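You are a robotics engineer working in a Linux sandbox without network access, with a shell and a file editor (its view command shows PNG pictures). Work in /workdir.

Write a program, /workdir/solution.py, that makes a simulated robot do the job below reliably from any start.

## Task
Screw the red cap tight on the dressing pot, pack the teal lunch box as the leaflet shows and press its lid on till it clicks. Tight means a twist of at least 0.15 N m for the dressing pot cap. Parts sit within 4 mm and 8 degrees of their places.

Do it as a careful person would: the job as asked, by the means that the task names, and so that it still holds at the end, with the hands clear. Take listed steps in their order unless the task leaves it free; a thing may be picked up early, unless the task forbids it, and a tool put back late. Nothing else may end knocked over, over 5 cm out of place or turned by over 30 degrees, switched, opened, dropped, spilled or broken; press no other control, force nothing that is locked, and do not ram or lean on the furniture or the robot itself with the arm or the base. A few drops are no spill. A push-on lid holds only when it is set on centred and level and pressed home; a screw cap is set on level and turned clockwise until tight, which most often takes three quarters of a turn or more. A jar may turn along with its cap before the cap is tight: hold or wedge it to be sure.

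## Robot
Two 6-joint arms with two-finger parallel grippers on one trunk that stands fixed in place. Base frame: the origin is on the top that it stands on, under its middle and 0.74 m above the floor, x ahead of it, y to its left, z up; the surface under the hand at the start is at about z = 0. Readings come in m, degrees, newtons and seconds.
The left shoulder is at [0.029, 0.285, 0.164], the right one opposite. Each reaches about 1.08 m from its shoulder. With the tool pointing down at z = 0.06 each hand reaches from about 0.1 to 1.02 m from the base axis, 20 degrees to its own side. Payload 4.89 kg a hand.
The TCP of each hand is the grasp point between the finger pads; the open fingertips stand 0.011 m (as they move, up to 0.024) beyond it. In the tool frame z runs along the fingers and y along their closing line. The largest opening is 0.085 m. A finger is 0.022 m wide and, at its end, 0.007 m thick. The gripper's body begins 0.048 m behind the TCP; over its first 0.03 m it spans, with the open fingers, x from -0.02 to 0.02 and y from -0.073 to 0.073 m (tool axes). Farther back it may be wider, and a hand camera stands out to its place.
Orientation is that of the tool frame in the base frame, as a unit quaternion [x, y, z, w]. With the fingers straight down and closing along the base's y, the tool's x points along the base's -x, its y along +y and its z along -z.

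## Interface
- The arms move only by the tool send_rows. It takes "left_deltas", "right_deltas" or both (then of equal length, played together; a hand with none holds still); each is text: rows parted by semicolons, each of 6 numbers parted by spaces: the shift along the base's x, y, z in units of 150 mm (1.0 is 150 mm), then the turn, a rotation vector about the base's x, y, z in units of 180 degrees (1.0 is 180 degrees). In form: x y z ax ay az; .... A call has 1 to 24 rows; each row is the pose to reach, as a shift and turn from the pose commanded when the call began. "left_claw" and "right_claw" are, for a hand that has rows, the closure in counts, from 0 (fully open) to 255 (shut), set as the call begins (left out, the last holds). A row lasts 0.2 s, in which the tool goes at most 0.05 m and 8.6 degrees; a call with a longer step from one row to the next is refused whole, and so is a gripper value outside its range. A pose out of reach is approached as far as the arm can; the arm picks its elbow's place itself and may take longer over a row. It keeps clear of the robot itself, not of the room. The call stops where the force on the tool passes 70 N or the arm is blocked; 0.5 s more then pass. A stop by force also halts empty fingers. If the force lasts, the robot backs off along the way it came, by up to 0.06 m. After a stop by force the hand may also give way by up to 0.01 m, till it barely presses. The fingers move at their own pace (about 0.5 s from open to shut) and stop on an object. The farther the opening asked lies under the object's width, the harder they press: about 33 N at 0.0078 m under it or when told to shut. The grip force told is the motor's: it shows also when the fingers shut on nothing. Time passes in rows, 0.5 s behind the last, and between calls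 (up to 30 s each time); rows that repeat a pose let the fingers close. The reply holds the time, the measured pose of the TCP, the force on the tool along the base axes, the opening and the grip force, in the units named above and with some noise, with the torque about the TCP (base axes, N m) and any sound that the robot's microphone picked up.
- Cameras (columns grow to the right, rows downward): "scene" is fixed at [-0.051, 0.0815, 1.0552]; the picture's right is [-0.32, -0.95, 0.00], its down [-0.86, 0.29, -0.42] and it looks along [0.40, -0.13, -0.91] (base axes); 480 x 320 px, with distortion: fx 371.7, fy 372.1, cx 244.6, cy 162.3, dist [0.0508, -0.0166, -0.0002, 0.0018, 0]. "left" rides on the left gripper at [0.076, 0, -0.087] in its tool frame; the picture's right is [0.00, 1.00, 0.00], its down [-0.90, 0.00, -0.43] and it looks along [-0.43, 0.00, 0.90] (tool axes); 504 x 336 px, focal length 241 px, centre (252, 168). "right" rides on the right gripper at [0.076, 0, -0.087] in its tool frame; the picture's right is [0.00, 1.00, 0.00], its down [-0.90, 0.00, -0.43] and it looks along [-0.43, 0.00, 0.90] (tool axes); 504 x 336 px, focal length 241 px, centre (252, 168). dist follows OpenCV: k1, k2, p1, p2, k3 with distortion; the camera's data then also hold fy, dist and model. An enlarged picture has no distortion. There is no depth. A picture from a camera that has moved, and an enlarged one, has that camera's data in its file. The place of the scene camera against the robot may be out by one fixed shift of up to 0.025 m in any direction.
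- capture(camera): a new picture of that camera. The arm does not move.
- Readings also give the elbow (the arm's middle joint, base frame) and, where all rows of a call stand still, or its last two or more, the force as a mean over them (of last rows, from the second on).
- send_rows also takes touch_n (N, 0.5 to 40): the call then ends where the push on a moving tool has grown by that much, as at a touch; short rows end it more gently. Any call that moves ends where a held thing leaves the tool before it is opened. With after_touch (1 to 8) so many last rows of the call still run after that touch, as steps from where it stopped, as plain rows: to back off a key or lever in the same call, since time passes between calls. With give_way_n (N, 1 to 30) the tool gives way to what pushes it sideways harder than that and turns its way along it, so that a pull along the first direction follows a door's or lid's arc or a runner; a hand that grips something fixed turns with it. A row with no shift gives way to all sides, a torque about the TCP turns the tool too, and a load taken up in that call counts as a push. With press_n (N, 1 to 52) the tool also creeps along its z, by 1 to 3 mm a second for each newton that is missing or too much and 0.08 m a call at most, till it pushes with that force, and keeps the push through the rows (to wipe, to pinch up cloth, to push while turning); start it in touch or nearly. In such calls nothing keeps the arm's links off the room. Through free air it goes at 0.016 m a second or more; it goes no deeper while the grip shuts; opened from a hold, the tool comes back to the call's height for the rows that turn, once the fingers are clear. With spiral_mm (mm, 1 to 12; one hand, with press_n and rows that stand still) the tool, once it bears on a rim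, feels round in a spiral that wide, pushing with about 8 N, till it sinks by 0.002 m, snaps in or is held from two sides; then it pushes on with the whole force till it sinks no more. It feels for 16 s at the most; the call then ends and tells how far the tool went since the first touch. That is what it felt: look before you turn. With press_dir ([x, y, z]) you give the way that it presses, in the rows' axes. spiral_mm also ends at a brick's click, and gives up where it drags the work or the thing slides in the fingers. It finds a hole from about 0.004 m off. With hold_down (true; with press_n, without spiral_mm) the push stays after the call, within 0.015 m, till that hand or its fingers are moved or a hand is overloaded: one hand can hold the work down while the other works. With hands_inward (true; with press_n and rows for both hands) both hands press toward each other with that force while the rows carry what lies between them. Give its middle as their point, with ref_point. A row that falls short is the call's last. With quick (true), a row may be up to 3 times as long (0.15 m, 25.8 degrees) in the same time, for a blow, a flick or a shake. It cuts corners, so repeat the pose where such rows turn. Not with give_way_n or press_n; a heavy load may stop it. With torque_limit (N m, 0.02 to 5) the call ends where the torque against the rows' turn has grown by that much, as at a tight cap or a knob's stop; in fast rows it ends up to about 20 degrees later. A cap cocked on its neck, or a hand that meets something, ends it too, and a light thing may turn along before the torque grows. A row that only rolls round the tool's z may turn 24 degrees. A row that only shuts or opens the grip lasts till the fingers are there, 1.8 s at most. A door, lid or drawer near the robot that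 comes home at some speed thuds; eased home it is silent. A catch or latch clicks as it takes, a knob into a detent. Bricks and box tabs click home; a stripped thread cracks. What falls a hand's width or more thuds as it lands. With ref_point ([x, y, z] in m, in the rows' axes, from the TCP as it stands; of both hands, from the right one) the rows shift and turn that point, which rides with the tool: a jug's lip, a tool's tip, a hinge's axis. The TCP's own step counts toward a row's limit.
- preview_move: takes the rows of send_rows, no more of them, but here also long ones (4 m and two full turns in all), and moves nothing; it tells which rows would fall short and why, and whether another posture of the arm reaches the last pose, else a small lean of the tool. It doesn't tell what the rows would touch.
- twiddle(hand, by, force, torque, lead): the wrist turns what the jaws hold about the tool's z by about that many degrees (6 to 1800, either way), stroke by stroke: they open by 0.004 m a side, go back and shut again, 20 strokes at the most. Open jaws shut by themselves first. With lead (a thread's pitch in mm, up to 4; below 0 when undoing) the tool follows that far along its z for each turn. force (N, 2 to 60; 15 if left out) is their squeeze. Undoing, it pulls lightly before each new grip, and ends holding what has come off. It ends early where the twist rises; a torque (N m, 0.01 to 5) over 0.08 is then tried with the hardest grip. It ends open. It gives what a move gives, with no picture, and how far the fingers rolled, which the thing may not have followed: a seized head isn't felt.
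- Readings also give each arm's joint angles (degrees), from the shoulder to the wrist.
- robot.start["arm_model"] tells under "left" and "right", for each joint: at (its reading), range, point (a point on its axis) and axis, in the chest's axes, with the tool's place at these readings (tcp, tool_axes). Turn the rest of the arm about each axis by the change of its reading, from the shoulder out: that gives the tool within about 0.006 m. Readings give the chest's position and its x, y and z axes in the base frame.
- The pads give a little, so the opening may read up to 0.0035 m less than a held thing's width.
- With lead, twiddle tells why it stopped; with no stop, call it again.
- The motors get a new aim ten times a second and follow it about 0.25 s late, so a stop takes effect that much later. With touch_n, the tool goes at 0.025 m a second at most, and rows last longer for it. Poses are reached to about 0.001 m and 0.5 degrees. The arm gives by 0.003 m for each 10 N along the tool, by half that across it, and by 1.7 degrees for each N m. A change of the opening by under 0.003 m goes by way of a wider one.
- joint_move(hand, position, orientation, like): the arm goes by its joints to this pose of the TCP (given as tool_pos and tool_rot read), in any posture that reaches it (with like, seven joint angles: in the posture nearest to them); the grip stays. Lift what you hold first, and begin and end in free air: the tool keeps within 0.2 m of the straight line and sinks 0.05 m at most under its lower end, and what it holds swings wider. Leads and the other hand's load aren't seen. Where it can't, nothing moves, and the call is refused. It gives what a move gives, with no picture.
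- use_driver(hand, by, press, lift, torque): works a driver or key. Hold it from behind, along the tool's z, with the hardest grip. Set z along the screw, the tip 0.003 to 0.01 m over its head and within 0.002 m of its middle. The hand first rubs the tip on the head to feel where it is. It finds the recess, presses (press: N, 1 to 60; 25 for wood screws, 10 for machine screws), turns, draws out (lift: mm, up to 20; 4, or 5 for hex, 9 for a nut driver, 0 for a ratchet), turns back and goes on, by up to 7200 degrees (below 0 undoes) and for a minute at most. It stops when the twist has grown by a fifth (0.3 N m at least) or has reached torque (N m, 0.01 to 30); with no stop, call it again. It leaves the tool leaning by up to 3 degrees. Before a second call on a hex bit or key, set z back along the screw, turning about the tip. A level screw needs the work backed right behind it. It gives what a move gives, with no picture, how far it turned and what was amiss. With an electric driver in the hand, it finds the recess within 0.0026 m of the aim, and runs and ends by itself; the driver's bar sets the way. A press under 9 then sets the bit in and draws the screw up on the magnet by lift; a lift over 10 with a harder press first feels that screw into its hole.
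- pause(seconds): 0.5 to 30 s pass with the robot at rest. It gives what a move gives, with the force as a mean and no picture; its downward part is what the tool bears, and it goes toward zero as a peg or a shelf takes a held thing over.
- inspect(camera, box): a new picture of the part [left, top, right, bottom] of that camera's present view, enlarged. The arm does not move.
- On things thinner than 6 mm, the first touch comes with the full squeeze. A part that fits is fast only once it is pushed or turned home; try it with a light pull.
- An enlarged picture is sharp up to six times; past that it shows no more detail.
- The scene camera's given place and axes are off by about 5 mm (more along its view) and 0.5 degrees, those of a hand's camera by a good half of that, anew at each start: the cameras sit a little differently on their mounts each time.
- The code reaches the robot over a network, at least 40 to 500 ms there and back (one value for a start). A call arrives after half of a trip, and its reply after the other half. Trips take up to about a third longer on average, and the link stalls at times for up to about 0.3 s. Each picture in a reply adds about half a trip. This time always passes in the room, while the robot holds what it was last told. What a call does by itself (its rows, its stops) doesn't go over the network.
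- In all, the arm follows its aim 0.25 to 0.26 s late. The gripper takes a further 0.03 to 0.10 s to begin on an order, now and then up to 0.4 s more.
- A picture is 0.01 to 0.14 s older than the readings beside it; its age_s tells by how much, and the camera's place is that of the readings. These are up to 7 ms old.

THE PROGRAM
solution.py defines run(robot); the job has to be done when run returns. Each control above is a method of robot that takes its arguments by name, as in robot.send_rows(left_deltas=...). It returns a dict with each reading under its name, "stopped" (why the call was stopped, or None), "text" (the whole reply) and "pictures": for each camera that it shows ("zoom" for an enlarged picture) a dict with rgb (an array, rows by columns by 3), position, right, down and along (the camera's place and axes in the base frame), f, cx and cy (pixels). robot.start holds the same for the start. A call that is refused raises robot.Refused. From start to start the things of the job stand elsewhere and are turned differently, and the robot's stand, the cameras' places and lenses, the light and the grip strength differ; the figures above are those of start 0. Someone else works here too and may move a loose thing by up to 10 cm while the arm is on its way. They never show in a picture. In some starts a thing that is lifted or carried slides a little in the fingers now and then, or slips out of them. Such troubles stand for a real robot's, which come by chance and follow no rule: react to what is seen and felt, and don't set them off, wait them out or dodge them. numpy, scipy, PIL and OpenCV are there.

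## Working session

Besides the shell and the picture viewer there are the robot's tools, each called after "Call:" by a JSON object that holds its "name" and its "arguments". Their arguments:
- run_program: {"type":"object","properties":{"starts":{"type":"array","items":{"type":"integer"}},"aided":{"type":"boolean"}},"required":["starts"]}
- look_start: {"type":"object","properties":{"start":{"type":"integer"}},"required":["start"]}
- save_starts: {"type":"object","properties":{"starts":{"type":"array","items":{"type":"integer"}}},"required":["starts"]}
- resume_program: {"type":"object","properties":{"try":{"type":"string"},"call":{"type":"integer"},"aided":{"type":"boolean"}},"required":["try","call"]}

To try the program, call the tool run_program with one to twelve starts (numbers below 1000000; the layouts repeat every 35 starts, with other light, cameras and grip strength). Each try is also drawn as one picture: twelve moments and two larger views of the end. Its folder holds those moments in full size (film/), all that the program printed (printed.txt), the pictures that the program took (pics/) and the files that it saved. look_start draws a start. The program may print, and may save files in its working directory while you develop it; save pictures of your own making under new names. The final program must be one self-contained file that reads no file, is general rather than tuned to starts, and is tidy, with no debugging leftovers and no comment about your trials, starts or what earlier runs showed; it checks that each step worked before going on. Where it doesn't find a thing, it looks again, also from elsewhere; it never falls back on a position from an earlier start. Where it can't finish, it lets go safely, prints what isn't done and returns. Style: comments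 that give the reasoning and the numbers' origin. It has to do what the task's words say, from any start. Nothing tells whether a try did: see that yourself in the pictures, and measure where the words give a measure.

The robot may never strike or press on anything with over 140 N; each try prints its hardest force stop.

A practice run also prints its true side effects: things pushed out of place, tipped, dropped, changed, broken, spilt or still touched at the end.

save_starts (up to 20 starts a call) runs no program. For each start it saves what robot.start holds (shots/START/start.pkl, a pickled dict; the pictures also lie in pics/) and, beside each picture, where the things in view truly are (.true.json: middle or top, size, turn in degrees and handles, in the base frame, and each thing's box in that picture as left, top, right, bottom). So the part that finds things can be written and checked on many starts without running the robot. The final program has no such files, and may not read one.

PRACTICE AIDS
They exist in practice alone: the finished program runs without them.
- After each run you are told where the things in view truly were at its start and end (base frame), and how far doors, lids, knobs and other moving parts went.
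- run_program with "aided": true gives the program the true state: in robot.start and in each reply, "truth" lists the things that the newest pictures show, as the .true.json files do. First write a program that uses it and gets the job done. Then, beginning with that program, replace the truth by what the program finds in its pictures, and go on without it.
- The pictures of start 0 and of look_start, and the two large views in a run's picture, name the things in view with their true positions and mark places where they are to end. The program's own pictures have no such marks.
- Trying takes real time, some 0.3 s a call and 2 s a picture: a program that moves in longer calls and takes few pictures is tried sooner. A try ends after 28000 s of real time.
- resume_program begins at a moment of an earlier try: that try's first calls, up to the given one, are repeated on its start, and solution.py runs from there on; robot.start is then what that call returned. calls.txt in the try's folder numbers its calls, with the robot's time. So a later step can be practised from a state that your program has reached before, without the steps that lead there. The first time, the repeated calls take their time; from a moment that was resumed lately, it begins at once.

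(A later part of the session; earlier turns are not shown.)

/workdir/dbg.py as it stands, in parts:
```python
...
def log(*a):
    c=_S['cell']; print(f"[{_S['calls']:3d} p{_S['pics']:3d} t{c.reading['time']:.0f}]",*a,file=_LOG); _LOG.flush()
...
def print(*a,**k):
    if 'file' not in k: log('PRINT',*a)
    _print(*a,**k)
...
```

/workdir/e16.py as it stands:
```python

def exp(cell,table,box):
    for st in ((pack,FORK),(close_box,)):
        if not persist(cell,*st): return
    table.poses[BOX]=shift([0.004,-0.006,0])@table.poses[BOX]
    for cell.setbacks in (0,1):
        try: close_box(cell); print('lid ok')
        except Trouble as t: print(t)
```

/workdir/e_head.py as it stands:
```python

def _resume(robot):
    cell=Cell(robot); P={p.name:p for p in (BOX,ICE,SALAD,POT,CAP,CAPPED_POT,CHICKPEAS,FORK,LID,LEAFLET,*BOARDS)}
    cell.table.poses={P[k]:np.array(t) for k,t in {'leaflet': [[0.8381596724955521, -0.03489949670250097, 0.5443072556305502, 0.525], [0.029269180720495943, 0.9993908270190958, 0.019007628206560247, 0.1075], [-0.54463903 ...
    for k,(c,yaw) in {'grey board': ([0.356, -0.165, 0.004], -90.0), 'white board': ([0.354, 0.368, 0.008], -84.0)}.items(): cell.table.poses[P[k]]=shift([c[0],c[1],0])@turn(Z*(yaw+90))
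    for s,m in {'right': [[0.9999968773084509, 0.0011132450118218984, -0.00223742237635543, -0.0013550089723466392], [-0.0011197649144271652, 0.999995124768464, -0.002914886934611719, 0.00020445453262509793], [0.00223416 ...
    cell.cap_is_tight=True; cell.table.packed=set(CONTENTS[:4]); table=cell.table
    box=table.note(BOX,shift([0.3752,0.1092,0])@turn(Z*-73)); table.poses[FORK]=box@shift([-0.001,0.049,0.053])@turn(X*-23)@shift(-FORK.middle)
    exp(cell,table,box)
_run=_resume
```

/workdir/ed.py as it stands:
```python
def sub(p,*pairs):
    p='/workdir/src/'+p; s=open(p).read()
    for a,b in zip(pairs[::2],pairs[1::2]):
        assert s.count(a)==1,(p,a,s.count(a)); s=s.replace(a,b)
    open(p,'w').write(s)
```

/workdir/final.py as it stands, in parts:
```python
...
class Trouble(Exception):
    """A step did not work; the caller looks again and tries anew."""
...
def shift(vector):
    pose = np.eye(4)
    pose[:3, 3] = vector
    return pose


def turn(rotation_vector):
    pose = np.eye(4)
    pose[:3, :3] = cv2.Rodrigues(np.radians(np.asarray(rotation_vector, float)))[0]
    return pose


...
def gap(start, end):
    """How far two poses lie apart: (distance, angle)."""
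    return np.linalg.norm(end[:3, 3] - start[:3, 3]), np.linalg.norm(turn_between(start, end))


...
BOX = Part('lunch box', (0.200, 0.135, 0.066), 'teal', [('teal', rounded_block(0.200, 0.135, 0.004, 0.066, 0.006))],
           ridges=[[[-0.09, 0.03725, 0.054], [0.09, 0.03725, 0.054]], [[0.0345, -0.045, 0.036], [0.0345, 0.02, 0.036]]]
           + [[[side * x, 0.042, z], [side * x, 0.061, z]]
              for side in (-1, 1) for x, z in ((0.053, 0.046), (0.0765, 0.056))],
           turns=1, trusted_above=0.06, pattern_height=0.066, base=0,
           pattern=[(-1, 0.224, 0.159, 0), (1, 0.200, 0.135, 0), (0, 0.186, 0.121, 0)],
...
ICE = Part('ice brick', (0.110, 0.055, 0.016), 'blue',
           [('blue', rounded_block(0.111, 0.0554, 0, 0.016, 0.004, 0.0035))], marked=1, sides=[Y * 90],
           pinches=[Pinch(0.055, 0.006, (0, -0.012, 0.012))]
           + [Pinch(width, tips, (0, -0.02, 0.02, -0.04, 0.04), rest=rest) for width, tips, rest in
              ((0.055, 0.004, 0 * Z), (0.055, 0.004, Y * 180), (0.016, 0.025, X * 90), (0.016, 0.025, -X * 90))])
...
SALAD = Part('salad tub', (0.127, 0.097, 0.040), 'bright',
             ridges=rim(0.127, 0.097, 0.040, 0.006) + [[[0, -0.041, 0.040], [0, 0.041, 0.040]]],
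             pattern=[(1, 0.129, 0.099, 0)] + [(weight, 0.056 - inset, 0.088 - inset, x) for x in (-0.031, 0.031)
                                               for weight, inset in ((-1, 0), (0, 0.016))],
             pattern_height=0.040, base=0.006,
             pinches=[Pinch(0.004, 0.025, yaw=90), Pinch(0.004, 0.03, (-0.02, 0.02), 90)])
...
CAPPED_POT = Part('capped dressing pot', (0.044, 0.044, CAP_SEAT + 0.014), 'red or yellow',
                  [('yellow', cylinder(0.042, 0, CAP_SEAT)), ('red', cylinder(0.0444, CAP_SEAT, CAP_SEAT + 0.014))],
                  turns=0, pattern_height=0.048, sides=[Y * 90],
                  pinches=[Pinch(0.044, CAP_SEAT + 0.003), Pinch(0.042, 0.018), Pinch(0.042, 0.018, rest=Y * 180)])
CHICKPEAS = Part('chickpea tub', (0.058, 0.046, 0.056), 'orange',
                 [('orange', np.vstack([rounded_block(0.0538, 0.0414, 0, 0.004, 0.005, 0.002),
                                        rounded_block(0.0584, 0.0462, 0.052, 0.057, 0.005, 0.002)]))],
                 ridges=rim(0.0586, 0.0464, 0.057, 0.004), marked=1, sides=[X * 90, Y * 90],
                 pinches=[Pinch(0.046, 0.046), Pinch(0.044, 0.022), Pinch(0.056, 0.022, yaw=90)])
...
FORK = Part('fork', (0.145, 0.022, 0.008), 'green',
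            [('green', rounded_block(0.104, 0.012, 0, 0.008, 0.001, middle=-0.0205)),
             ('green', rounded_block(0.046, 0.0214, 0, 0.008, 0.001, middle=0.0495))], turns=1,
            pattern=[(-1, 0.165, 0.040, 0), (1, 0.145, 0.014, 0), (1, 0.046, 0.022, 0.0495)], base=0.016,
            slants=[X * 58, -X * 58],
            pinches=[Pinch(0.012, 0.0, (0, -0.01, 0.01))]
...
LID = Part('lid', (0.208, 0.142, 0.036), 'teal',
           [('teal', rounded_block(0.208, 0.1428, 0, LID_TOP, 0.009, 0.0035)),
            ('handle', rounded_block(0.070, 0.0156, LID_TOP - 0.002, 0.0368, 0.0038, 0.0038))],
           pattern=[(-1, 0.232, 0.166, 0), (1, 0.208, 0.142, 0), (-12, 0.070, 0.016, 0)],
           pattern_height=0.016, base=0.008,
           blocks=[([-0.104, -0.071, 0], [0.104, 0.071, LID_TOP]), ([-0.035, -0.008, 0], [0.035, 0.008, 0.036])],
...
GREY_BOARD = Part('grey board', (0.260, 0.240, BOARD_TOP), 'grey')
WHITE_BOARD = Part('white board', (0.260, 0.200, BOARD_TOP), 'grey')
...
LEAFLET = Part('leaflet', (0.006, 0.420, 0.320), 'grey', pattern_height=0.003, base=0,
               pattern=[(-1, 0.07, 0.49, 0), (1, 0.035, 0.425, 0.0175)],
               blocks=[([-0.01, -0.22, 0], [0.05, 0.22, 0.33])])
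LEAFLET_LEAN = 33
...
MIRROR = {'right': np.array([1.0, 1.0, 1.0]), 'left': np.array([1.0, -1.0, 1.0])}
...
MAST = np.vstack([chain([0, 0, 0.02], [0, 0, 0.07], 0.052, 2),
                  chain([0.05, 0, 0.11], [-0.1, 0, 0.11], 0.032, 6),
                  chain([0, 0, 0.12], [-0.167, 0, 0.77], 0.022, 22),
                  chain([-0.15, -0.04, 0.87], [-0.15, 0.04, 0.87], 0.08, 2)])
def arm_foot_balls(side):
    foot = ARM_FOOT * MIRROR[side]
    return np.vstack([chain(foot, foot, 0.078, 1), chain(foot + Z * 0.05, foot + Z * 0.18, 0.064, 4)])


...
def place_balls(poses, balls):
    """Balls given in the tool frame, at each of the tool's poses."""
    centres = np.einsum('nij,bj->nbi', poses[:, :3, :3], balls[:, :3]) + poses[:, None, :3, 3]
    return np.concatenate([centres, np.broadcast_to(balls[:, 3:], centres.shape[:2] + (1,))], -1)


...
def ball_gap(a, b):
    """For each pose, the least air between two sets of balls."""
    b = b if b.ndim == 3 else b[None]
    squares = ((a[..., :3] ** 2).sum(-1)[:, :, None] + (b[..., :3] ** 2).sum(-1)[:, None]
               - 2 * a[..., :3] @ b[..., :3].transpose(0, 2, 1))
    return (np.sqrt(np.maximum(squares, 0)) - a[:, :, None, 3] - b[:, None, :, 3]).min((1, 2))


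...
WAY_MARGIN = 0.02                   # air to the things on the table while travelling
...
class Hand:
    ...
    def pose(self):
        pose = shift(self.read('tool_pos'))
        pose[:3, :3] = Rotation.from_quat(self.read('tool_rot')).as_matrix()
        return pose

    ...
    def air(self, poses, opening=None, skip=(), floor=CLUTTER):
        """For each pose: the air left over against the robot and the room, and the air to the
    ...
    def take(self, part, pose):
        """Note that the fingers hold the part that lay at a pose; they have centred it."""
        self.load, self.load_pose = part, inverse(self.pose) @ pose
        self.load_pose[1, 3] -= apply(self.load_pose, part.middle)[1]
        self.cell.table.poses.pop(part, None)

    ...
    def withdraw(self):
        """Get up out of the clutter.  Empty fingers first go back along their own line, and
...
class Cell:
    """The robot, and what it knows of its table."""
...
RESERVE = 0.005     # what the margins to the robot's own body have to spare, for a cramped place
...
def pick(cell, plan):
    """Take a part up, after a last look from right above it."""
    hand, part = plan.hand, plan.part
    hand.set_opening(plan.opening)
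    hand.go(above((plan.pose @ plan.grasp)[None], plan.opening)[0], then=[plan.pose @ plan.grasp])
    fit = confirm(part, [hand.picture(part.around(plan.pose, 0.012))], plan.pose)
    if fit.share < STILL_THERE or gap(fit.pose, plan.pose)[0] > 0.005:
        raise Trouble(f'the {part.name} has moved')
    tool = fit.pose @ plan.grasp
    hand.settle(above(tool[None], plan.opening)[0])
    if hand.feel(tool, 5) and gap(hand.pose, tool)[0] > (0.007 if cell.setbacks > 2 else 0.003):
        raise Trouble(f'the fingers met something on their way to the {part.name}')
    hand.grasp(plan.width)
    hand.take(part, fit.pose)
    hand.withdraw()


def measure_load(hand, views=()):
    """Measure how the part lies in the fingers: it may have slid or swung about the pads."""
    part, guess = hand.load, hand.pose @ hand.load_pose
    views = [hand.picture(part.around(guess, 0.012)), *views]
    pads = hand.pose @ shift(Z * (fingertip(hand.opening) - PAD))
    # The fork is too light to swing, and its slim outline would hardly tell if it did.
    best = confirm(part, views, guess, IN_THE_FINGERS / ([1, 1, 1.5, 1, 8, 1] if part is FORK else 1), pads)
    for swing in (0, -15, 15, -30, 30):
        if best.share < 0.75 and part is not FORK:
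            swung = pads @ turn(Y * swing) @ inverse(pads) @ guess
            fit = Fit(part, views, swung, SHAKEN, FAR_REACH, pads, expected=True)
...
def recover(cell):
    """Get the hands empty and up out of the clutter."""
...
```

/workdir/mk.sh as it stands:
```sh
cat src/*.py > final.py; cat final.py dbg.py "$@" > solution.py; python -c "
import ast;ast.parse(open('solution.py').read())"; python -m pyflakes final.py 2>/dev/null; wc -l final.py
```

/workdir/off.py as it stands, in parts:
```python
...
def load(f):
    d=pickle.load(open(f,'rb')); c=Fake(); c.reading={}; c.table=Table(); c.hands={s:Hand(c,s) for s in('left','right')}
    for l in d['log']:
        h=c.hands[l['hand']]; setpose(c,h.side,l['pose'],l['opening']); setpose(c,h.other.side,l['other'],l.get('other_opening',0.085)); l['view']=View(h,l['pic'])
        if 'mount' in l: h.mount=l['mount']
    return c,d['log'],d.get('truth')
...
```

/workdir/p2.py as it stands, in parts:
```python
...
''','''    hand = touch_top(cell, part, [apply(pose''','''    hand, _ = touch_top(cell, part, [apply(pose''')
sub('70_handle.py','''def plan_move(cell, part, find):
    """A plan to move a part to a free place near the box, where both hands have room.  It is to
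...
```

View /workdir/v/m.png

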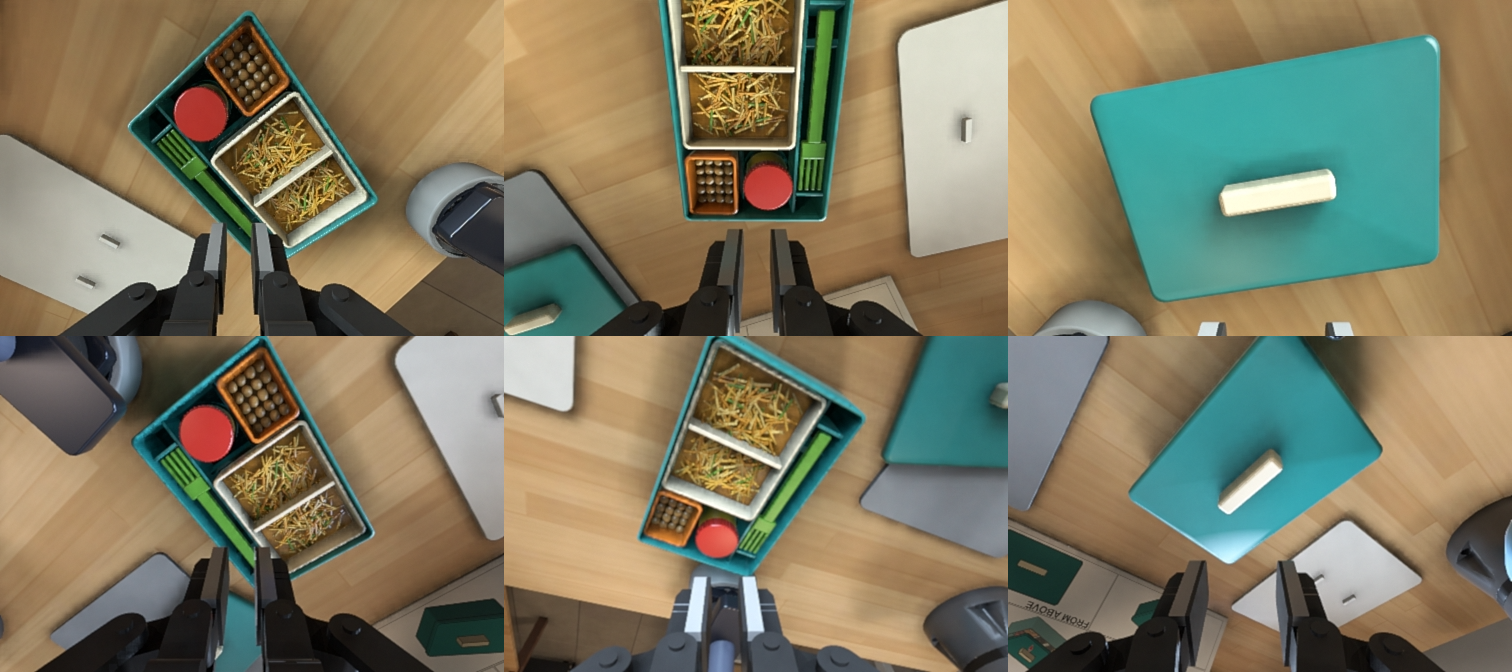

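```bash
cd /workdir && python - <<'E'
from ed import sub
sub('70_handle.py','''    hand.take(part, fit.pose)
    hand.withdraw()
''','''    hand.take(part, fit.pose)
    lift(hand)


def lift(hand):
    """Raise the load.  Close to the robot's body it may catch and swing, and its low end would
    then sweep over the table."""
    taken = hand.load_pose
    hand.withdraw()
    if hand.air(hand.pose[None])[0] < -RESERVE:
        measure_load(hand)
        if gap(taken, hand.load_pose)[1] > 12:      # the ice brick's end then uses up half of the air under it
            raise Trouble(f'the {hand.load.name} has swung in the fingers')
''')
open('e16.py','w').write('''
def _resume(robot):
    cell=Cell(robot); T=cell.table
    def at(x,y,z,a): return shift([x,y,z])@turn(Z*a)
    T.poses={BOX:at(.303,.15,0,-31),SALAD:at(.431,.38,.008,-91),CHICKPEAS:at(.097,-.064,0,108),FORK:at(.337,.382,.016,-91),LID:at(.422,-.111,.008,92),
      LEAFLET:at(.53,.096,0,-2)@turn(Y*LEAFLET_LEAN),WHITE_BOARD:at(.361,.382,0,-1),GREY_BOARD:at(.356,-.165,0,0),CAPPED_POT:at(.10,.16,0,0)}
    h=cell.hands['left']; h.grip=h.opening
    for k in cell.hands.values(): k.gains=np.ones(3,np.float32)
    ice=at(.199,.38,.003,-5)@turn(-Y*5); h.take(ICE,ice); log(h.pose[:3,3],h.opening)
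    try: lift(h)
    except Trouble as t: print(t)
    log('air',h.air(h.pose[None]))
    recover(cell)
_run=_resume
''')
E
sh mk.sh e16.py; awk 'length>120' final.py
```

```text
2241 final.py
```

Call:
{"name": "resume_program", "arguments": {"try": "054_start378", "call": 188, "aided": false}}

```text
start 378: the program ran to its end; ended at 340 s after 16 calls; force stops 0; side effects: none; picture: runs/055_start378/film.png
truly, at the start (base frame, m): teal lunch box middle [0.303, 0.15, 0.033], turned -31.0 degrees; ice brick middle [0.212, 0.419, 0.014], turned 156.0 degrees; salad tub middle [0.431, 0.38, 0.028], turned -91.0 degrees; chickpea tub middle [0.097, -0.064, 0.028], turned 108.0 degrees; dressing pot middle [0.369, -0.346, 0.028], turned 175.0 degrees; lunch fork middle [0.337, 0.382, 0.02], turned -91.0 degrees; dressing pot cap middle [0.254, -0.011, 0.007], turned 4.0 degrees; lunch box lid middle [0.422, -0.111, 0.025], turned 92.0 degrees; lunch box leaflet middle [0.614, 0.096, 0.133], turned -92.0 degrees; white lunch box board middle [0.361, 0.382, 0.008], turned -91.0 degrees; grey lunch box board middle [0.356, -0.165, 0.004], turned -90.0 degrees
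truly, at the end (base frame, m): teal lunch box middle [0.303, 0.15, 0.033], turned -31.0 degrees; ice brick middle [0.199, 0.378, 0.013], turned 176.0 degrees; salad tub middle [0.431, 0.38, 0.028], turned -91.0 degrees; chickpea tub middle [0.097, -0.064, 0.028], turned 108.0 degrees; dressing pot middle [0.1, 0.197, 0.028], turned 44.0 degrees; dressing pot cap middle [0.1, 0.197, 0.054], turned -15.0 degrees; lunch box lid middle [0.422, -0.111, 0.025], turned 92.0 degrees; white lunch box board middle [0.361, 0.382, 0.008], turned -91.0 degrees
the ice brick does not lie in the fingers as it should
real 15 cpu 1 calls 16 pics 2
```

```bash
cd /workdir && cp final.py solution.py; d=$(ls -d runs/* | tail -1); echo $d; cut -c1-220 $d/log.txt
```

```text
runs/055_start378
[  0 p  0 t316] [-0.0811  0.177   0.3992] 0.0703
[  2 p  1 t319] in hand ice brick [-41. 421. 101.] tilt 5.0 yaw -5 moved [0. 0. 0.] [0. 0. 0.] sh [0.0, 0.0, 0.0, 0.0, 0.0, 0.0] [0]
[  2 p  1 t319] PRINT the ice brick does not lie in the fingers as it should
[  2 p  1 t319] air (array([-0.05073145]), array([0.02245675]))
[  4 p  1 t322] set_aside ice brick
[  5 p  2 t322] in hand ice brick [-41. 421. 101.] tilt 5.0 yaw -5 moved [0. 0. 0.] [0. 0. 0.] sh [0.0, 0.0, 0.0, 0.0, 0.0, 0.0] [0]
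[ 15 p  2 t339] feel False off [-0.5 -0.  25.6] [ 0.   0.1 -0.2]
[ 15 p  2 t339] release ice brick 0
```

```bash
cd /workdir && sed -i "s/h=cell.hands\['left'\]/h=cell.hands['right']/; s/at(.10,.16,0,0)/at(.10,.197,0,0)/; s/    log('air',h.air(h.pose\[None\]))/    log('air',h.air(h.pose[None]),ball_gap(h.balls(h.pose[None]),h.other.balls(h.other.pose[None])))/" e16.py && sh mk.sh e16.py
```

```text
2241 final.py
```

Call:
{"name": "resume_program", "arguments": {"try": "054_start378", "call": 188, "aided": false}}

```text
start 378: the program ran to its end; ended at 335 s after 14 calls; force stops 0; side effects: none; picture: runs/056_start378/film.png
truly, at the start (base frame, m): teal lunch box middle [0.303, 0.15, 0.033], turned -31.0 degrees; ice brick middle [0.212, 0.419, 0.014], turned 156.0 degrees; salad tub middle [0.431, 0.38, 0.028], turned -91.0 degrees; chickpea tub middle [0.097, -0.064, 0.028], turned 108.0 degrees; dressing pot middle [0.369, -0.346, 0.028], turned 175.0 degrees; lunch fork middle [0.337, 0.382, 0.02], turned -91.0 degrees; dressing pot cap middle [0.254, -0.011, 0.007], turned 4.0 degrees; lunch box lid middle [0.422, -0.111, 0.025], turned 92.0 degrees; lunch box leaflet middle [0.614, 0.096, 0.133], turned -92.0 degrees; white lunch box board middle [0.361, 0.382, 0.008], turned -91.0 degrees; grey lunch box board middle [0.356, -0.165, 0.004], turned -90.0 degrees
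truly, at the end (base frame, m): teal lunch box middle [0.303, 0.15, 0.033], turned -31.0 degrees; ice brick middle [0.223, 0.034, 0.008], turned 150.0 degrees; salad tub middle [0.431, 0.38, 0.028], turned -91.0 degrees; chickpea tub middle [0.097, -0.064, 0.028], turned 108.0 degrees; dressing pot middle [0.1, 0.197, 0.028], turned 44.0 degrees; lunch fork middle [0.337, 0.382, 0.02], turned -91.0 degrees; dressing pot cap middle [0.1, 0.197, 0.054], turned -15.0 degrees; lunch box lid middle [0.422, -0.111, 0.025], turned 92.0 degrees; grey lunch box board middle [0.356, -0.165, 0.004], turned -90.0 degrees; lunch box leaflet middle [0.614, 0.096, 0.133], turned -92.0 degrees; white lunch box board middle [0.361, 0.382, 0.008], turned -91.0 degrees
the ice brick has swung in the fingers
real 17 cpu 1 calls 14 pics 2
```

```bash
cd /workdir && cp final.py solution.py; d=$(ls -d runs/* | tail -1); echo $d; cut -c1-220 $d/log.txt
```

```text
runs/056_start378
[  0 p  0 t316] [0.1986 0.3794 0.034 ] 0.0547
[  2 p  1 t318] in hand ice brick [197. 380.  99.] tilt 35.5 yaw -3 moved [ 0.6 -0.9  0.3] [-3.4 30.2  0.4] sh [0.09, 0.41, 0.17, 0.94] [105]
[  2 p  1 t318] PRINT the ice brick has swung in the fingers
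[  2 p  1 t318] air (array([-0.00135031]), array([-0.00331284])) [0.11605428]
[  2 p  1 t318] set_aside ice brick
[  4 p  2 t320] in hand ice brick [199. 381. 125.] tilt 35.5 yaw -3 moved [ 0.  -0.1 -0. ] [-0.1  0.1  0.2] sh [0.96] [115]
[ 12 p  2 t332] feel True off [ 1.1  0.3 20.5] [ 0.  -0.1 -0. ]
[ 12 p  2 t332] release ice brick 0
```

```bash
cd /workdir && export OMP_NUM_THREADS=1 OPENBLAS_NUM_THREADS=1 && grep -n "def furniture_gap" -A14 src/45_table.py; python - <<'E'
from ed import sub
sub('70_handle.py','''    """Raise the load.  Close to the robot's body it may catch and swing, and its low end would
    then sweep over the table."""
    taken = hand.load_pose
    hand.withdraw()
    if hand.air(hand.pose[None])[0] < -RESERVE:
''','''    """Raise the load.  Close to the robot's feet it may catch and swing, and its low end would
    then sweep over the table."""
    taken = hand.load_pose
    balls = place_balls((hand.pose @ taken)[None], hand.load.balls)
    hand.withdraw()
    if ball_gap(balls, np.vstack([MAST] + [arm_foot_balls(side) for side in MIRROR]))[0] < WAY_MARGIN:
''')
E
sh mk.sh e16.py
```

```text
53:    def furniture_gap(self, balls):
54-        return np.min([block_gap(balls, shift((low + high) / 2), (high - low) / 2)
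55-                       for low, high in FURNITURE + self.landmark], 0)
56-
57-    def thing_gap(self, balls, skip=(), floor=CLUTTER):
58-        """For each pose, the least air between the balls and the things, or a floor at some height."""
59-        gaps = (balls[..., 2] - balls[..., 3]).min(-1) - floor
60-        for part, pose in self.poses.items():
61-            if part not in skip and (floor < CLUTTER or apply(pose, part.corners)[:, 2].max() > CLUTTER + 0.002):
62-                for low, high in part.blocks:
63-                    gaps = np.minimum(gaps, block_gap(balls, pose @ shift((low + high) / 2), (high - low) / 2))
64-        return gaps
65-
66-    def free_places(self, part, hand, rest, near):
67-        """Flat, free places where the part can rest in the given way and the hand has ample room:
2242 final.py
```

Call:
{"name": "resume_program", "arguments": {"try": "054_start378", "call": 188, "aided": false}}

```text
start 378: the program ran to its end; ended at 333 s after 11 calls; force stops 0; side effects: none; picture: runs/057_start378/film.png
truly, at the start (base frame, m): teal lunch box middle [0.303, 0.15, 0.033], turned -31.0 degrees; ice brick middle [0.212, 0.419, 0.014], turned 156.0 degrees; salad tub middle [0.431, 0.38, 0.028], turned -91.0 degrees; chickpea tub middle [0.097, -0.064, 0.028], turned 108.0 degrees; dressing pot middle [0.369, -0.346, 0.028], turned 175.0 degrees; lunch fork middle [0.337, 0.382, 0.02], turned -91.0 degrees; dressing pot cap middle [0.254, -0.011, 0.007], turned 4.0 degrees; lunch box lid middle [0.422, -0.111, 0.025], turned 92.0 degrees; lunch box leaflet middle [0.614, 0.096, 0.133], turned -92.0 degrees; white lunch box board middle [0.361, 0.382, 0.008], turned -91.0 degrees; grey lunch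 box board middle [0.356, -0.165, 0.004], turned -90.0 degrees
truly, at the end (base frame, m): teal lunch box middle [0.303, 0.15, 0.033], turned -31.0 degrees; ice brick middle [0.222, 0.033, 0.008], turned 150.0 degrees; salad tub middle [0.431, 0.38, 0.028], turned -91.0 degrees; chickpea tub middle [0.097, -0.064, 0.028], turned 108.0 degrees; dressing pot middle [0.1, 0.197, 0.028], turned 44.0 degrees; lunch fork middle [0.337, 0.382, 0.02], turned -91.0 degrees; dressing pot cap middle [0.1, 0.197, 0.054], turned -15.0 degrees; lunch box lid middle [0.422, -0.111, 0.025], turned 92.0 degrees; grey lunch box board middle [0.356, -0.165, 0.004], turned -90.0 degrees; lunch box leaflet middle [0.614, 0.096, 0.133], turned -92.0 degrees; white lunch box board middle [0.361, 0.382, 0.008], turned -91.0 degrees
the ice brick has swung in the fingers
real 12 cpu 0 calls 11 pics 2
```

```bash
cd /workdir && sh mk.sh && cp final.py solution.py && cp -r src src_058 && md5sum solution.py && awk 'length>120' solution.py; grep -n -i -E "open\(|pickle|truth|start [0-9]|trial|earlier run|debug|TODO" solution.py
```

```text
2242 final.py
b00f216dab645943e6ea5ea1ab39f253  solution.py
```

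Call:
{"name": "run_program", "arguments": {"starts": [385,386,387,389,390,391,392,393,394,395,399,413], "aided": false}}

```text
start 385: the program ran to its end; ended at 694 s after 460 calls; force stops 0; side effects: none; picture: runs/058_start385/film.png
truly, at the start (base frame, m): teal lunch box middle [0.278, 0.027, 0.033], turned -94.0 degrees; ice brick middle [0.169, 0.275, 0.015], turned 69.0 degrees; salad tub middle [0.454, 0.272, 0.026], turned 2.0 degrees; chickpea tub middle [0.218, -0.131, 0.034], turned 109.0 degrees; dressing pot middle [0.128, -0.235, 0.021], turned -86.0 degrees; lunch fork middle [0.282, 0.25, 0.02], turned -90.0 degrees; lunch box lid middle [0.371, -0.367, 0.024], turned 177.0 degrees; lunch box leaflet middle [0.559, -0.015, 0.133], turned -93.0 degrees; white lunch box board middle [0.306, 0.25, 0.008], turned -90.0 degrees; grey lunch box board middle [0.306, -0.265, 0.004], turned -90.0 degrees
truly, at the end (base frame, m): teal lunch box middle [0.279, 0.028, 0.033], turned -94.0 degrees; salad tub middle [0.266, 0.06, 0.04], turned -94.0 degrees; chickpea tub middle [0.234, -0.035, 0.032], turned -94.0 degrees; dressing pot middle [0.285, -0.039, 0.032], turned 102.0 degrees; lunch fork middle [0.331, 0.024, 0.05], turned -95.0 degrees; dressing pot cap middle [0.285, -0.039, 0.058], turned -56.0 degrees; lunch box lid middle [0.279, 0.028, 0.074], turned -94.0 degrees; white lunch box board middle [0.306, 0.25, 0.008], turned -90.0 degrees; lunch box leaflet middle [0.559, -0.015, 0.133], turned -93.0 degrees; grey lunch box board middle [0.306, -0.265, 0.004], turned -90.0 degrees
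The lunch box is packed and shut.

start 386: the program ran to its end; ended at 669 s after 490 calls; force stops 0; side effects: none; picture: runs/058_start386/film.png
truly, at the start (base frame, m): teal lunch box middle [0.204, 0.092, 0.033], turned -174.0 degrees; ice brick middle [0.381, 0.203, 0.012], turned -132.0 degrees; salad tub middle [0.448, 0.412, 0.028], turned -124.0 degrees; chickpea tub middle [0.299, -0.03, 0.033], turned -8.0 degrees; dressing pot middle [0.154, -0.031, 0.028], turned -141.0 degrees; lunch fork middle [0.333, 0.353, 0.02], turned -89.0 degrees; dressing pot cap middle [0.236, -0.163, 0.015], turned -105.0 degrees; lunch box lid middle [0.428, -0.242, 0.025], turned 94.0 degrees; lunch box leaflet middle [0.606, 0.1, 0.133], turned -90.0 degrees; grey lunch box board middle [0.356, -0.165, 0.004], turned -90.0 degrees; white lunch box board middle [0.357, 0.353, 0.008], turned -89.0 degrees
truly, at the end (base frame, m): teal lunch box middle [0.206, 0.092, 0.033], turned -174.0 degrees; salad tub middle [0.236, 0.11, 0.04], turned 6.0 degrees; chickpea tub middle [0.136, 0.125, 0.032], turned -174.0 degrees; dressing pot middle [0.14, 0.074, 0.032], turned -22.0 degrees; lunch fork middle [0.212, 0.04, 0.05], turned -173.0 degrees; dressing pot cap middle [0.14, 0.074, 0.058], turned -128.0 degrees; lunch box lid middle [0.206, 0.092, 0.074], turned -174.0 degrees; grey lunch box board middle [0.356, -0.165, 0.004], turned -90.0 degrees; white lunch box board middle [0.357, 0.353, 0.008], turned -89.0 degrees; lunch box leaflet middle [0.606, 0.1, 0.133], turned -90.0 degrees
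Setback: the fingers shut to 16 mm instead of 55 mm.
Setback: the fork does not lie in the fingers as it should.
Setback: the fork does not sit in its place.
The lunch box is packed and shut.

start 387: the program ran to its end; ended at 754 s after 440 calls; force stops 0; side effects: none; picture: runs/058_start387/film.png
truly, at the start (base frame, m): teal lunch box middle [0.372, 0.114, 0.033], turned -87.0 degrees; ice brick middle [0.21, 0.325, 0.014], turned -179.0 degrees; salad tub middle [0.463, 0.439, 0.028], turned -179.0 degrees; chickpea tub middle [0.195, 0.053, 0.028], turned 59.0 degrees; dressing pot middle [0.208, -0.237, 0.032], turned 171.0 degrees; lunch fork middle [0.33, 0.363, 0.02], turned -89.0 degrees; dressing pot cap middle [0.211, -0.08, 0.012], turned 180.0 degrees; lunch box lid middle [0.384, -0.123, 0.026], turned 87.0 degrees; lunch box leaflet middle [0.606, 0.082, 0.133], turned -88.0 degrees; white lunch box board middle [0.354, 0.364, 0.008], turned -89.0 degrees; grey lunch box board middle [0.356, -0.165, 0.004], turned -90.0 degrees
truly, at the end (base frame, m): teal lunch box middle [0.375, 0.115, 0.033], turned -87.0 degrees; salad tub middle [0.359, 0.147, 0.04], turned 94.0 degrees; chickpea tub middle [0.338, 0.046, 0.032], turned 93.0 degrees; dressing pot middle [0.39, 0.049, 0.032], turned -135.0 degrees; lunch fork middle [0.427, 0.117, 0.05], turned -87.0 degrees; dressing pot cap middle [0.39, 0.049, 0.058], turned -143.0 degrees; lunch box lid middle [0.375, 0.115, 0.074], turned -87.0 degrees; grey lunch box board middle [0.356, -0.165, 0.004], turned -90.0 degrees; lunch box leaflet middle [0.606, 0.082, 0.133], turned -88.0 degrees; white lunch box board middle [0.354, 0.364, 0.008], turned -89.0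 degrees
The lunch box is packed and shut.

start 389: the program ran to its end; ended at 668 s after 426 calls; force stops 0; side effects: none; picture: runs/058_start389/film.png
truly, at the start (base frame, m): teal lunch box middle [0.183, -0.012, 0.033], turned -9.0 degrees; ice brick middle [0.096, 0.162, 0.008], turned 12.0 degrees; salad tub middle [0.381, 0.145, 0.028], turned 96.0 degrees; chickpea tub middle [0.408, -0.044, 0.028], turned -118.0 degrees; dressing pot middle [0.006, -0.256, 0.028], turned 148.0 degrees; lunch fork middle [0.282, 0.2, 0.02], turned -90.0 degrees; dressing pot cap middle [0.228, -0.338, 0.015], turned 63.0 degrees; lunch box lid middle [0.344, -0.337, 0.026], turned -91.0 degrees; lunch box leaflet middle [0.573, -0.072, 0.133], turned -90.0 degrees; white lunch box board middle [0.306, 0.2, 0.008], turned -90.0 degrees; grey lunch box board middle [0.304, -0.336, 0.004], turned -91.0 degrees
truly, at the end (base frame, m): teal lunch box middle [0.185, -0.01, 0.033], turned -8.0 degrees; salad tub middle [0.153, -0.02, 0.04], turned 172.0 degrees; chickpea tub middle [0.246, -0.06, 0.032], turned -8.0 degrees; dressing pot middle [0.253, -0.008, 0.032], turned 104.0 degrees; lunch fork middle [0.193, 0.04, 0.05], turned -8.0 degrees; dressing pot cap middle [0.253, -0.008, 0.058], turned -45.0 degrees; lunch box lid middle [0.185, -0.01, 0.074], turned 172.0 degrees; white lunch box board middle [0.306, 0.2, 0.008], turned -90.0 degrees; lunch box leaflet middle [0.573, -0.072, 0.133], turned -90.0 degrees; grey lunch box board middle [0.304, -0.336, 0.004], turned -91.0 degrees
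Setback: the chickpea tub has moved.
The lunch box is packed and shut.

start 390: the program ran to its end; ended at 683 s after 446 calls; force stops 0; side effects: none; picture: runs/058_start390/film.png
truly, at the start (base frame, m): teal lunch box middle [0.352, 0.004, 0.033], turned 16.0 degrees; ice brick middle [0.231, 0.183, 0.016], turned -70.0 degrees; salad tub middle [0.417, 0.349, 0.028], turned 158.0 degrees; chickpea tub middle [0.109, 0.02, 0.028], turned 20.0 degrees; dressing pot middle [0.164, -0.157, 0.028], turned -27.0 degrees; lunch fork middle [0.306, 0.251, 0.02], turned -89.0 degrees; dressing pot cap middle [0.104, -0.289, 0.007], turned -158.0 degrees; lunch box lid middle [0.367, -0.249, 0.026], turned -108.0 degrees; lunch box leaflet middle [0.607, 0.012, 0.133], turned -88.0 degrees; grey lunch box board middle [0.356, -0.269, 0.004], turned -89.0 degrees; white lunch box board middle [0.33, 0.251, 0.008], turned -89.0 degrees
truly, at the end (base frame, m): teal lunch box middle [0.354, 0.004, 0.033], turned 16.0 degrees; salad tub middle [0.326, -0.019, 0.04], turned 16.0 degrees; chickpea tub middle [0.429, -0.015, 0.032], turned -164.0 degrees; dressing pot middle [0.415, 0.034, 0.032], turned 70.0 degrees; lunch fork middle [0.338, 0.055, 0.05], turned 16.0 degrees; dressing pot cap middle [0.415, 0.034, 0.058], turned -48.0 degrees; lunch box lid middle [0.354, 0.004, 0.074], turned 16.0 degrees; lunch box leaflet middle [0.607, 0.012, 0.133], turned -88.0 degrees; grey lunch box board middle [0.356, -0.269, 0.004], turned -89.0 degrees; white lunch box board middle [0.33, 0.251, 0.008], turned -89.0 degrees
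The lunch box is packed and shut.

start 391: the program ran to its end; ended at 893 s after 578 calls; force stops 0; side effects: none; picture: runs/058_start391/film.png
truly, at the start (base frame, m): teal lunch box middle [0.344, 0.002, 0.033], turned -87.0 degrees; ice brick middle [0.231, 0.185, 0.016], turned -69.0 degrees; salad tub middle [0.438, 0.327, 0.028], turned -172.0 degrees; chickpea tub middle [0.175, 0.03, 0.028], turned 32.0 degrees; dressing pot middle [0.211, -0.279, 0.033], turned 143.0 degrees; lunch fork middle [0.332, 0.269, 0.02], turned -85.0 degrees; dressing pot cap middle [0.242, -0.37, 0.015], turned 158.0 degrees; lunch box lid middle [0.418, -0.342, 0.026], turned 83.0 degrees; lunch box leaflet middle [0.606, 0.0, 0.133], turned -90.0 degrees; grey lunch box board middle [0.356, -0.265, 0.004], turned -90.0 degrees; white lunch box board middle [0.356, 0.271, 0.008], turned -85.0 degrees
truly, at the end (base frame, m): teal lunch box middle [0.346, 0.003, 0.033], turned -87.0 degrees; salad tub middle [0.33, 0.034, 0.04], turned 93.0 degrees; chickpea tub middle [0.309, -0.066, 0.032], turned -87.0 degrees; dressing pot middle [0.361, -0.063, 0.032], turned 134.0 degrees; lunch fork middle [0.398, 0.006, 0.05], turned -87.0 degrees; dressing pot cap middle [0.361, -0.063, 0.058], turned -150.0 degrees; lunch box lid middle [0.346, 0.003, 0.074], turned 93.0 degrees; lunch box leaflet middle [0.606, 0.0, 0.133], turned -90.0 degrees; white lunch box board middle [0.356, 0.272, 0.008], turned -85.0 degrees; grey lunch box board middle [0.356, -0.265, 0.004], turned -90.0 degrees
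Setback: the cap slipped out of the fingers.
Setback: the lid slipped out of the fingers.
Setback: the lid slipped out of the fingers.
The lunch box is packed and shut.

start 392: the program ran to its end; ended at 674 s after 450 calls; force stops 0; side effects: none; picture: runs/058_start392/film.png
truly, at the start (base frame, m): teal lunch box middle [0.28, -0.067, 0.033], turned -87.0 degrees; ice brick middle [0.11, 0.086, 0.014], turned 172.0 degrees; salad tub middle [0.396, 0.216, 0.027], turned -69.0 degrees; chickpea tub middle [0.208, -0.495, 0.032], turned 111.0 degrees; dressing pot middle [0.244, -0.287, 0.036], turned 41.0 degrees; lunch fork middle [0.233, 0.168, 0.02], turned -91.0 degrees; dressing pot cap middle [0.036, -0.19, 0.007], turned 29.0 degrees; lunch box lid middle [0.404, -0.331, 0.026], turned 82.0 degrees; lunch box leaflet middle [0.609, -0.062, 0.133], turned -90.0 degrees; white lunch box board middle [0.257, 0.167, 0.008], turned -91.0 degrees; grey lunch box board middle [0.356, -0.365, 0.004], turned -90.0 degrees
truly, at the end (base frame, m): teal lunch box middle [0.283, -0.067, 0.033], turned -86.0 degrees; salad tub middle [0.266, -0.036, 0.04], turned 94.0 degrees; chickpea tub middle [0.247, -0.134, 0.032], turned -87.0 degrees; dressing pot middle [0.298, -0.132, 0.032], turned -91.0 degrees; lunch fork middle [0.335, -0.062, 0.05], turned -86.0 degrees; dressing pot cap middle [0.298, -0.132, 0.058], turned -46.0 degrees; lunch box lid middle [0.283, -0.067, 0.074], turned -86.0 degrees; grey lunch box board middle [0.356, -0.365, 0.004], turned -90.0 degrees; white lunch box board middle [0.257, 0.167, 0.008], turned -91.0 degrees; lunch box leaflet middle [0.609, -0.062, 0.133], turned -90.0 degrees
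The lunch box is packed and shut.

start 393: the program ran to its end; ended at 1186 s after 644 calls; force stops 0; side effects: none; picture: runs/058_start393/film.png
truly, at the start (base frame, m): teal lunch box middle [0.217, 0.039, 0.033], turned -179.0 degrees; ice brick middle [0.216, 0.336, 0.015], turned 110.0 degrees; salad tub middle [0.456, 0.34, 0.028], turned -169.0 degrees; chickpea tub middle [0.401, -0.044, 0.028], turned 50.0 degrees; dressing pot middle [0.115, -0.083, 0.028], turned 13.0 degrees; lunch fork middle [0.332, 0.25, 0.02], turned -90.0 degrees; dressing pot cap middle [0.204, -0.293, 0.012], turned 11.0 degrees; lunch box lid middle [0.388, -0.302, 0.026], turned -92.0 degrees; lunch box leaflet middle [0.6, -0.04, 0.133], turned -89.0 degrees; white lunch box board middle [0.356, 0.25, 0.008], turned -90.0 degrees; grey lunch box board middle [0.348, -0.301, 0.004], turned -92.0 degrees
truly, at the end (base frame, m): teal lunch box middle [0.218, 0.038, 0.033], turned -179.0 degrees; lunch box lid middle [0.218, 0.038, 0.074], turned 1.0 degrees; white lunch box board middle [0.356, 0.25, 0.008], turned -90.0 degrees; lunch box leaflet middle [0.6, -0.04, 0.133], turned -89.0 degrees; grey lunch box board middle [0.348, -0.301, 0.004], turned -92.0 degrees
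Setback: the fingers shut to 0 mm instead of 44 mm.
Setback: the capped dressing pot slipped out of the fingers.
Setback: the ice brick slipped out of the fingers.
Setback: the ice brick slipped out of the fingers.
Setback: the lid slipped out of the fingers.
The lunch box is packed and shut.

start 394: the program ran to its end; ended at 935 s after 527 calls; force stops 0; side effects: none; picture: runs/058_start394/film.png
truly, at the start (base frame, m): teal lunch box middle [0.215, -0.08, 0.033], turned -107.0 degrees; salad tub middle [0.356, 0.24, 0.028], turned 176.0 degrees; chickpea tub middle [0.418, -0.109, 0.028], turned -179.0 degrees; dressing pot middle [0.457, -0.228, 0.033], turned -51.0 degrees; dressing pot cap middle [0.103, -0.27, 0.007], turned -104.0 degrees; lunch box lid middle [0.412, -0.466, 0.026], turned 82.0 degrees; lunch box leaflet middle [0.605, -0.048, 0.133], turned -91.0 degrees; grey lunch box board middle [0.355, -0.36, 0.004], turned -92.0 degrees
truly, at the end (base frame, m): teal lunch box middle [0.217, -0.08, 0.033], turned -107.0 degrees; lunch box lid middle [0.217, -0.08, 0.074], turned -107.0 degrees; grey lunch box board middle [0.355, -0.36, 0.004], turned -92.0 degrees; white lunch box board middle [0.265, 0.189, 0.008], turned -102.0 degrees; lunch box leaflet middle [0.605, -0.048, 0.133], turned -91.0 degrees
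Setback: the fingers shut to 0 mm instead of 44 mm.
Setback: the chickpea tub slipped out of the fingers.
Setback: the chickpea tub slipped out of the fingers.
Setback: the lid slipped out of the fingers.
The lunch box is packed and shut.

start 395: the program ran to its end; ended at 645 s after 380 calls; force stops 0; side effects: none; picture: runs/058_start395/film.png
truly, at the start (base frame, m): teal lunch box middle [0.37, 0.07, 0.033], turned -13.0 degrees; ice brick middle [0.161, 0.244, 0.013], turned 41.0 degrees; salad tub middle [0.42, 0.365, 0.028], turned 94.0 degrees; chickpea tub middle [0.138, 0.095, 0.028], turned 124.0 degrees; dressing pot middle [0.128, -0.253, 0.028], turned 22.0 degrees; lunch fork middle [0.306, 0.299, 0.02], turned -100.0 degrees; dressing pot cap middle [0.225, -0.35, 0.007], turned 61.0 degrees; lunch box lid middle [0.371, -0.206, 0.026], turned 176.0 degrees; lunch box leaflet middle [0.609, 0.046, 0.133], turned -89.0 degrees; grey lunch box board middle [0.356, -0.165, 0.004], turned -90.0 degrees; white lunch box board middle [0.329, 0.295, 0.008], turned -100.0 degrees
truly, at the end (base frame, m): teal lunch box middle [0.37, 0.071, 0.033], turned -13.0 degrees; salad tub middle [0.335, 0.064, 0.04], turned -13.0 degrees; chickpea tub middle [0.427, 0.015, 0.032], turned 167.0 degrees; dressing pot middle [0.438, 0.067, 0.032], turned 174.0 degrees; lunch fork middle [0.382, 0.12, 0.05], turned -13.0 degrees; dressing pot cap middle [0.438, 0.067, 0.058], turned -168.0 degrees; lunch box lid middle [0.37, 0.071, 0.074], turned -13.0 degrees; grey lunch box board middle [0.356, -0.165, 0.004], turned -90.0 degrees; lunch box leaflet middle [0.609, 0.046, 0.133], turned -89.0 degrees; white lunch box board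 middle [0.329, 0.295, 0.008], turned -100.0 degrees
Setback: the fingers shut to 16 mm instead of 55 mm.
The lunch box is packed and shut.

start 399: the program ran to its end; ended at 703 s after 421 calls; force stops 0; side effects: none; picture: runs/058_start399/film.png
truly, at the start (base frame, m): teal lunch box middle [0.374, 0.11, 0.033], turned -73.0 degrees; ice brick middle [0.05, 0.212, 0.008], turned -55.0 degrees; salad tub middle [0.464, 0.432, 0.028], turned 135.0 degrees; chickpea tub middle [0.204, 0.064, 0.028], turned -56.0 degrees; dressing pot middle [0.157, -0.089, 0.028], turned 175.0 degrees; lunch fork middle [0.33, 0.366, 0.02], turned -84.0 degrees; dressing pot cap middle [0.169, -0.253, 0.007], turned 25.0 degrees; lunch box lid middle [0.404, -0.222, 0.026], turned -178.0 degrees; lunch box leaflet middle [0.618, 0.111, 0.133], turned -89.0 degrees; grey lunch box board middle [0.356, -0.165, 0.004], turned -90.0 degrees; white lunch box board middle [0.354, 0.368, 0.008], turned -84.0 degrees
truly, at the end (base frame, m): teal lunch box middle [0.376, 0.11, 0.033], turned -73.0 degrees; salad tub middle [0.353, 0.138, 0.04], turned -73.0 degrees; chickpea tub middle [0.356, 0.034, 0.032], turned 107.0 degrees; dressing pot middle [0.406, 0.05, 0.032], turned 153.0 degrees; lunch fork middle [0.426, 0.126, 0.05], turned -73.0 degrees; dressing pot cap middle [0.406, 0.05, 0.058], turned 140.0 degrees; lunch box lid middle [0.376, 0.11, 0.074], turned 107.0 degrees; grey lunch box board middle [0.356, -0.165, 0.004], turned -90.0 degrees; lunch box leaflet middle [0.618, 0.111, 0.133], turned -89.0 degrees; white lunch box board middle [0.354, 0.368, 0.008], turned -84.0 degrees
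Setback: the fingers shut to 0 mm instead of 44 mm.
The lunch box is packed and shut.

start 413: the program ran to its end; ended at 719 s after 450 calls; force stops 0; side effects: none; picture: runs/058_start413/film.png
truly, at the start (base frame, m): teal lunch box middle [0.303, 0.15, 0.033], turned -31.0 degrees; ice brick middle [0.209, 0.412, 0.014], turned 160.0 degrees; salad tub middle [0.431, 0.38, 0.028], turned -91.0 degrees; chickpea tub middle [0.097, -0.064, 0.028], turned 108.0 degrees; dressing pot middle [0.369, -0.346, 0.028], turned 175.0 degrees; lunch fork middle [0.337, 0.382, 0.02], turned -91.0 degrees; dressing pot cap middle [0.254, -0.011, 0.007], turned 4.0 degrees; lunch box lid middle [0.422, -0.111, 0.025], turned 92.0 degrees; lunch box leaflet middle [0.614, 0.096, 0.133], turned -92.0 degrees; white lunch box board middle [0.361, 0.382, 0.008], turned -91.0 degrees; grey lunch box board middle [0.356, -0.165, 0.004], turned -90.0 degrees
truly, at the end (base frame, m): teal lunch box middle [0.304, 0.152, 0.033], turned -31.0 degrees; salad tub middle [0.269, 0.157, 0.04], turned -32.0 degrees; chickpea tub middle [0.341, 0.082, 0.032], turned -32.0 degrees; dressing pot middle [0.367, 0.127, 0.032], turned -160.0 degrees; lunch fork middle [0.331, 0.197, 0.05], turned -31.0 degrees; dressing pot cap middle [0.367, 0.127, 0.058], turned 82.0 degrees; lunch box lid middle [0.304, 0.152, 0.074], turned -31.0 degrees; grey lunch box board middle [0.356, -0.165, 0.004], turned -90.0 degrees; white lunch box board middle [0.361, 0.382, 0.008], turned -91.0 degrees; lunch box leaflet middle [0.614, 0.096, 0.133], turned -92.0 degrees
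Setback: the ice brick has swung in the fingers.
Setback: the salad tub slipped out of the fingers.
Setback: the chickpea tub slipped out of the fingers.
The lunch box is packed and shut.
```

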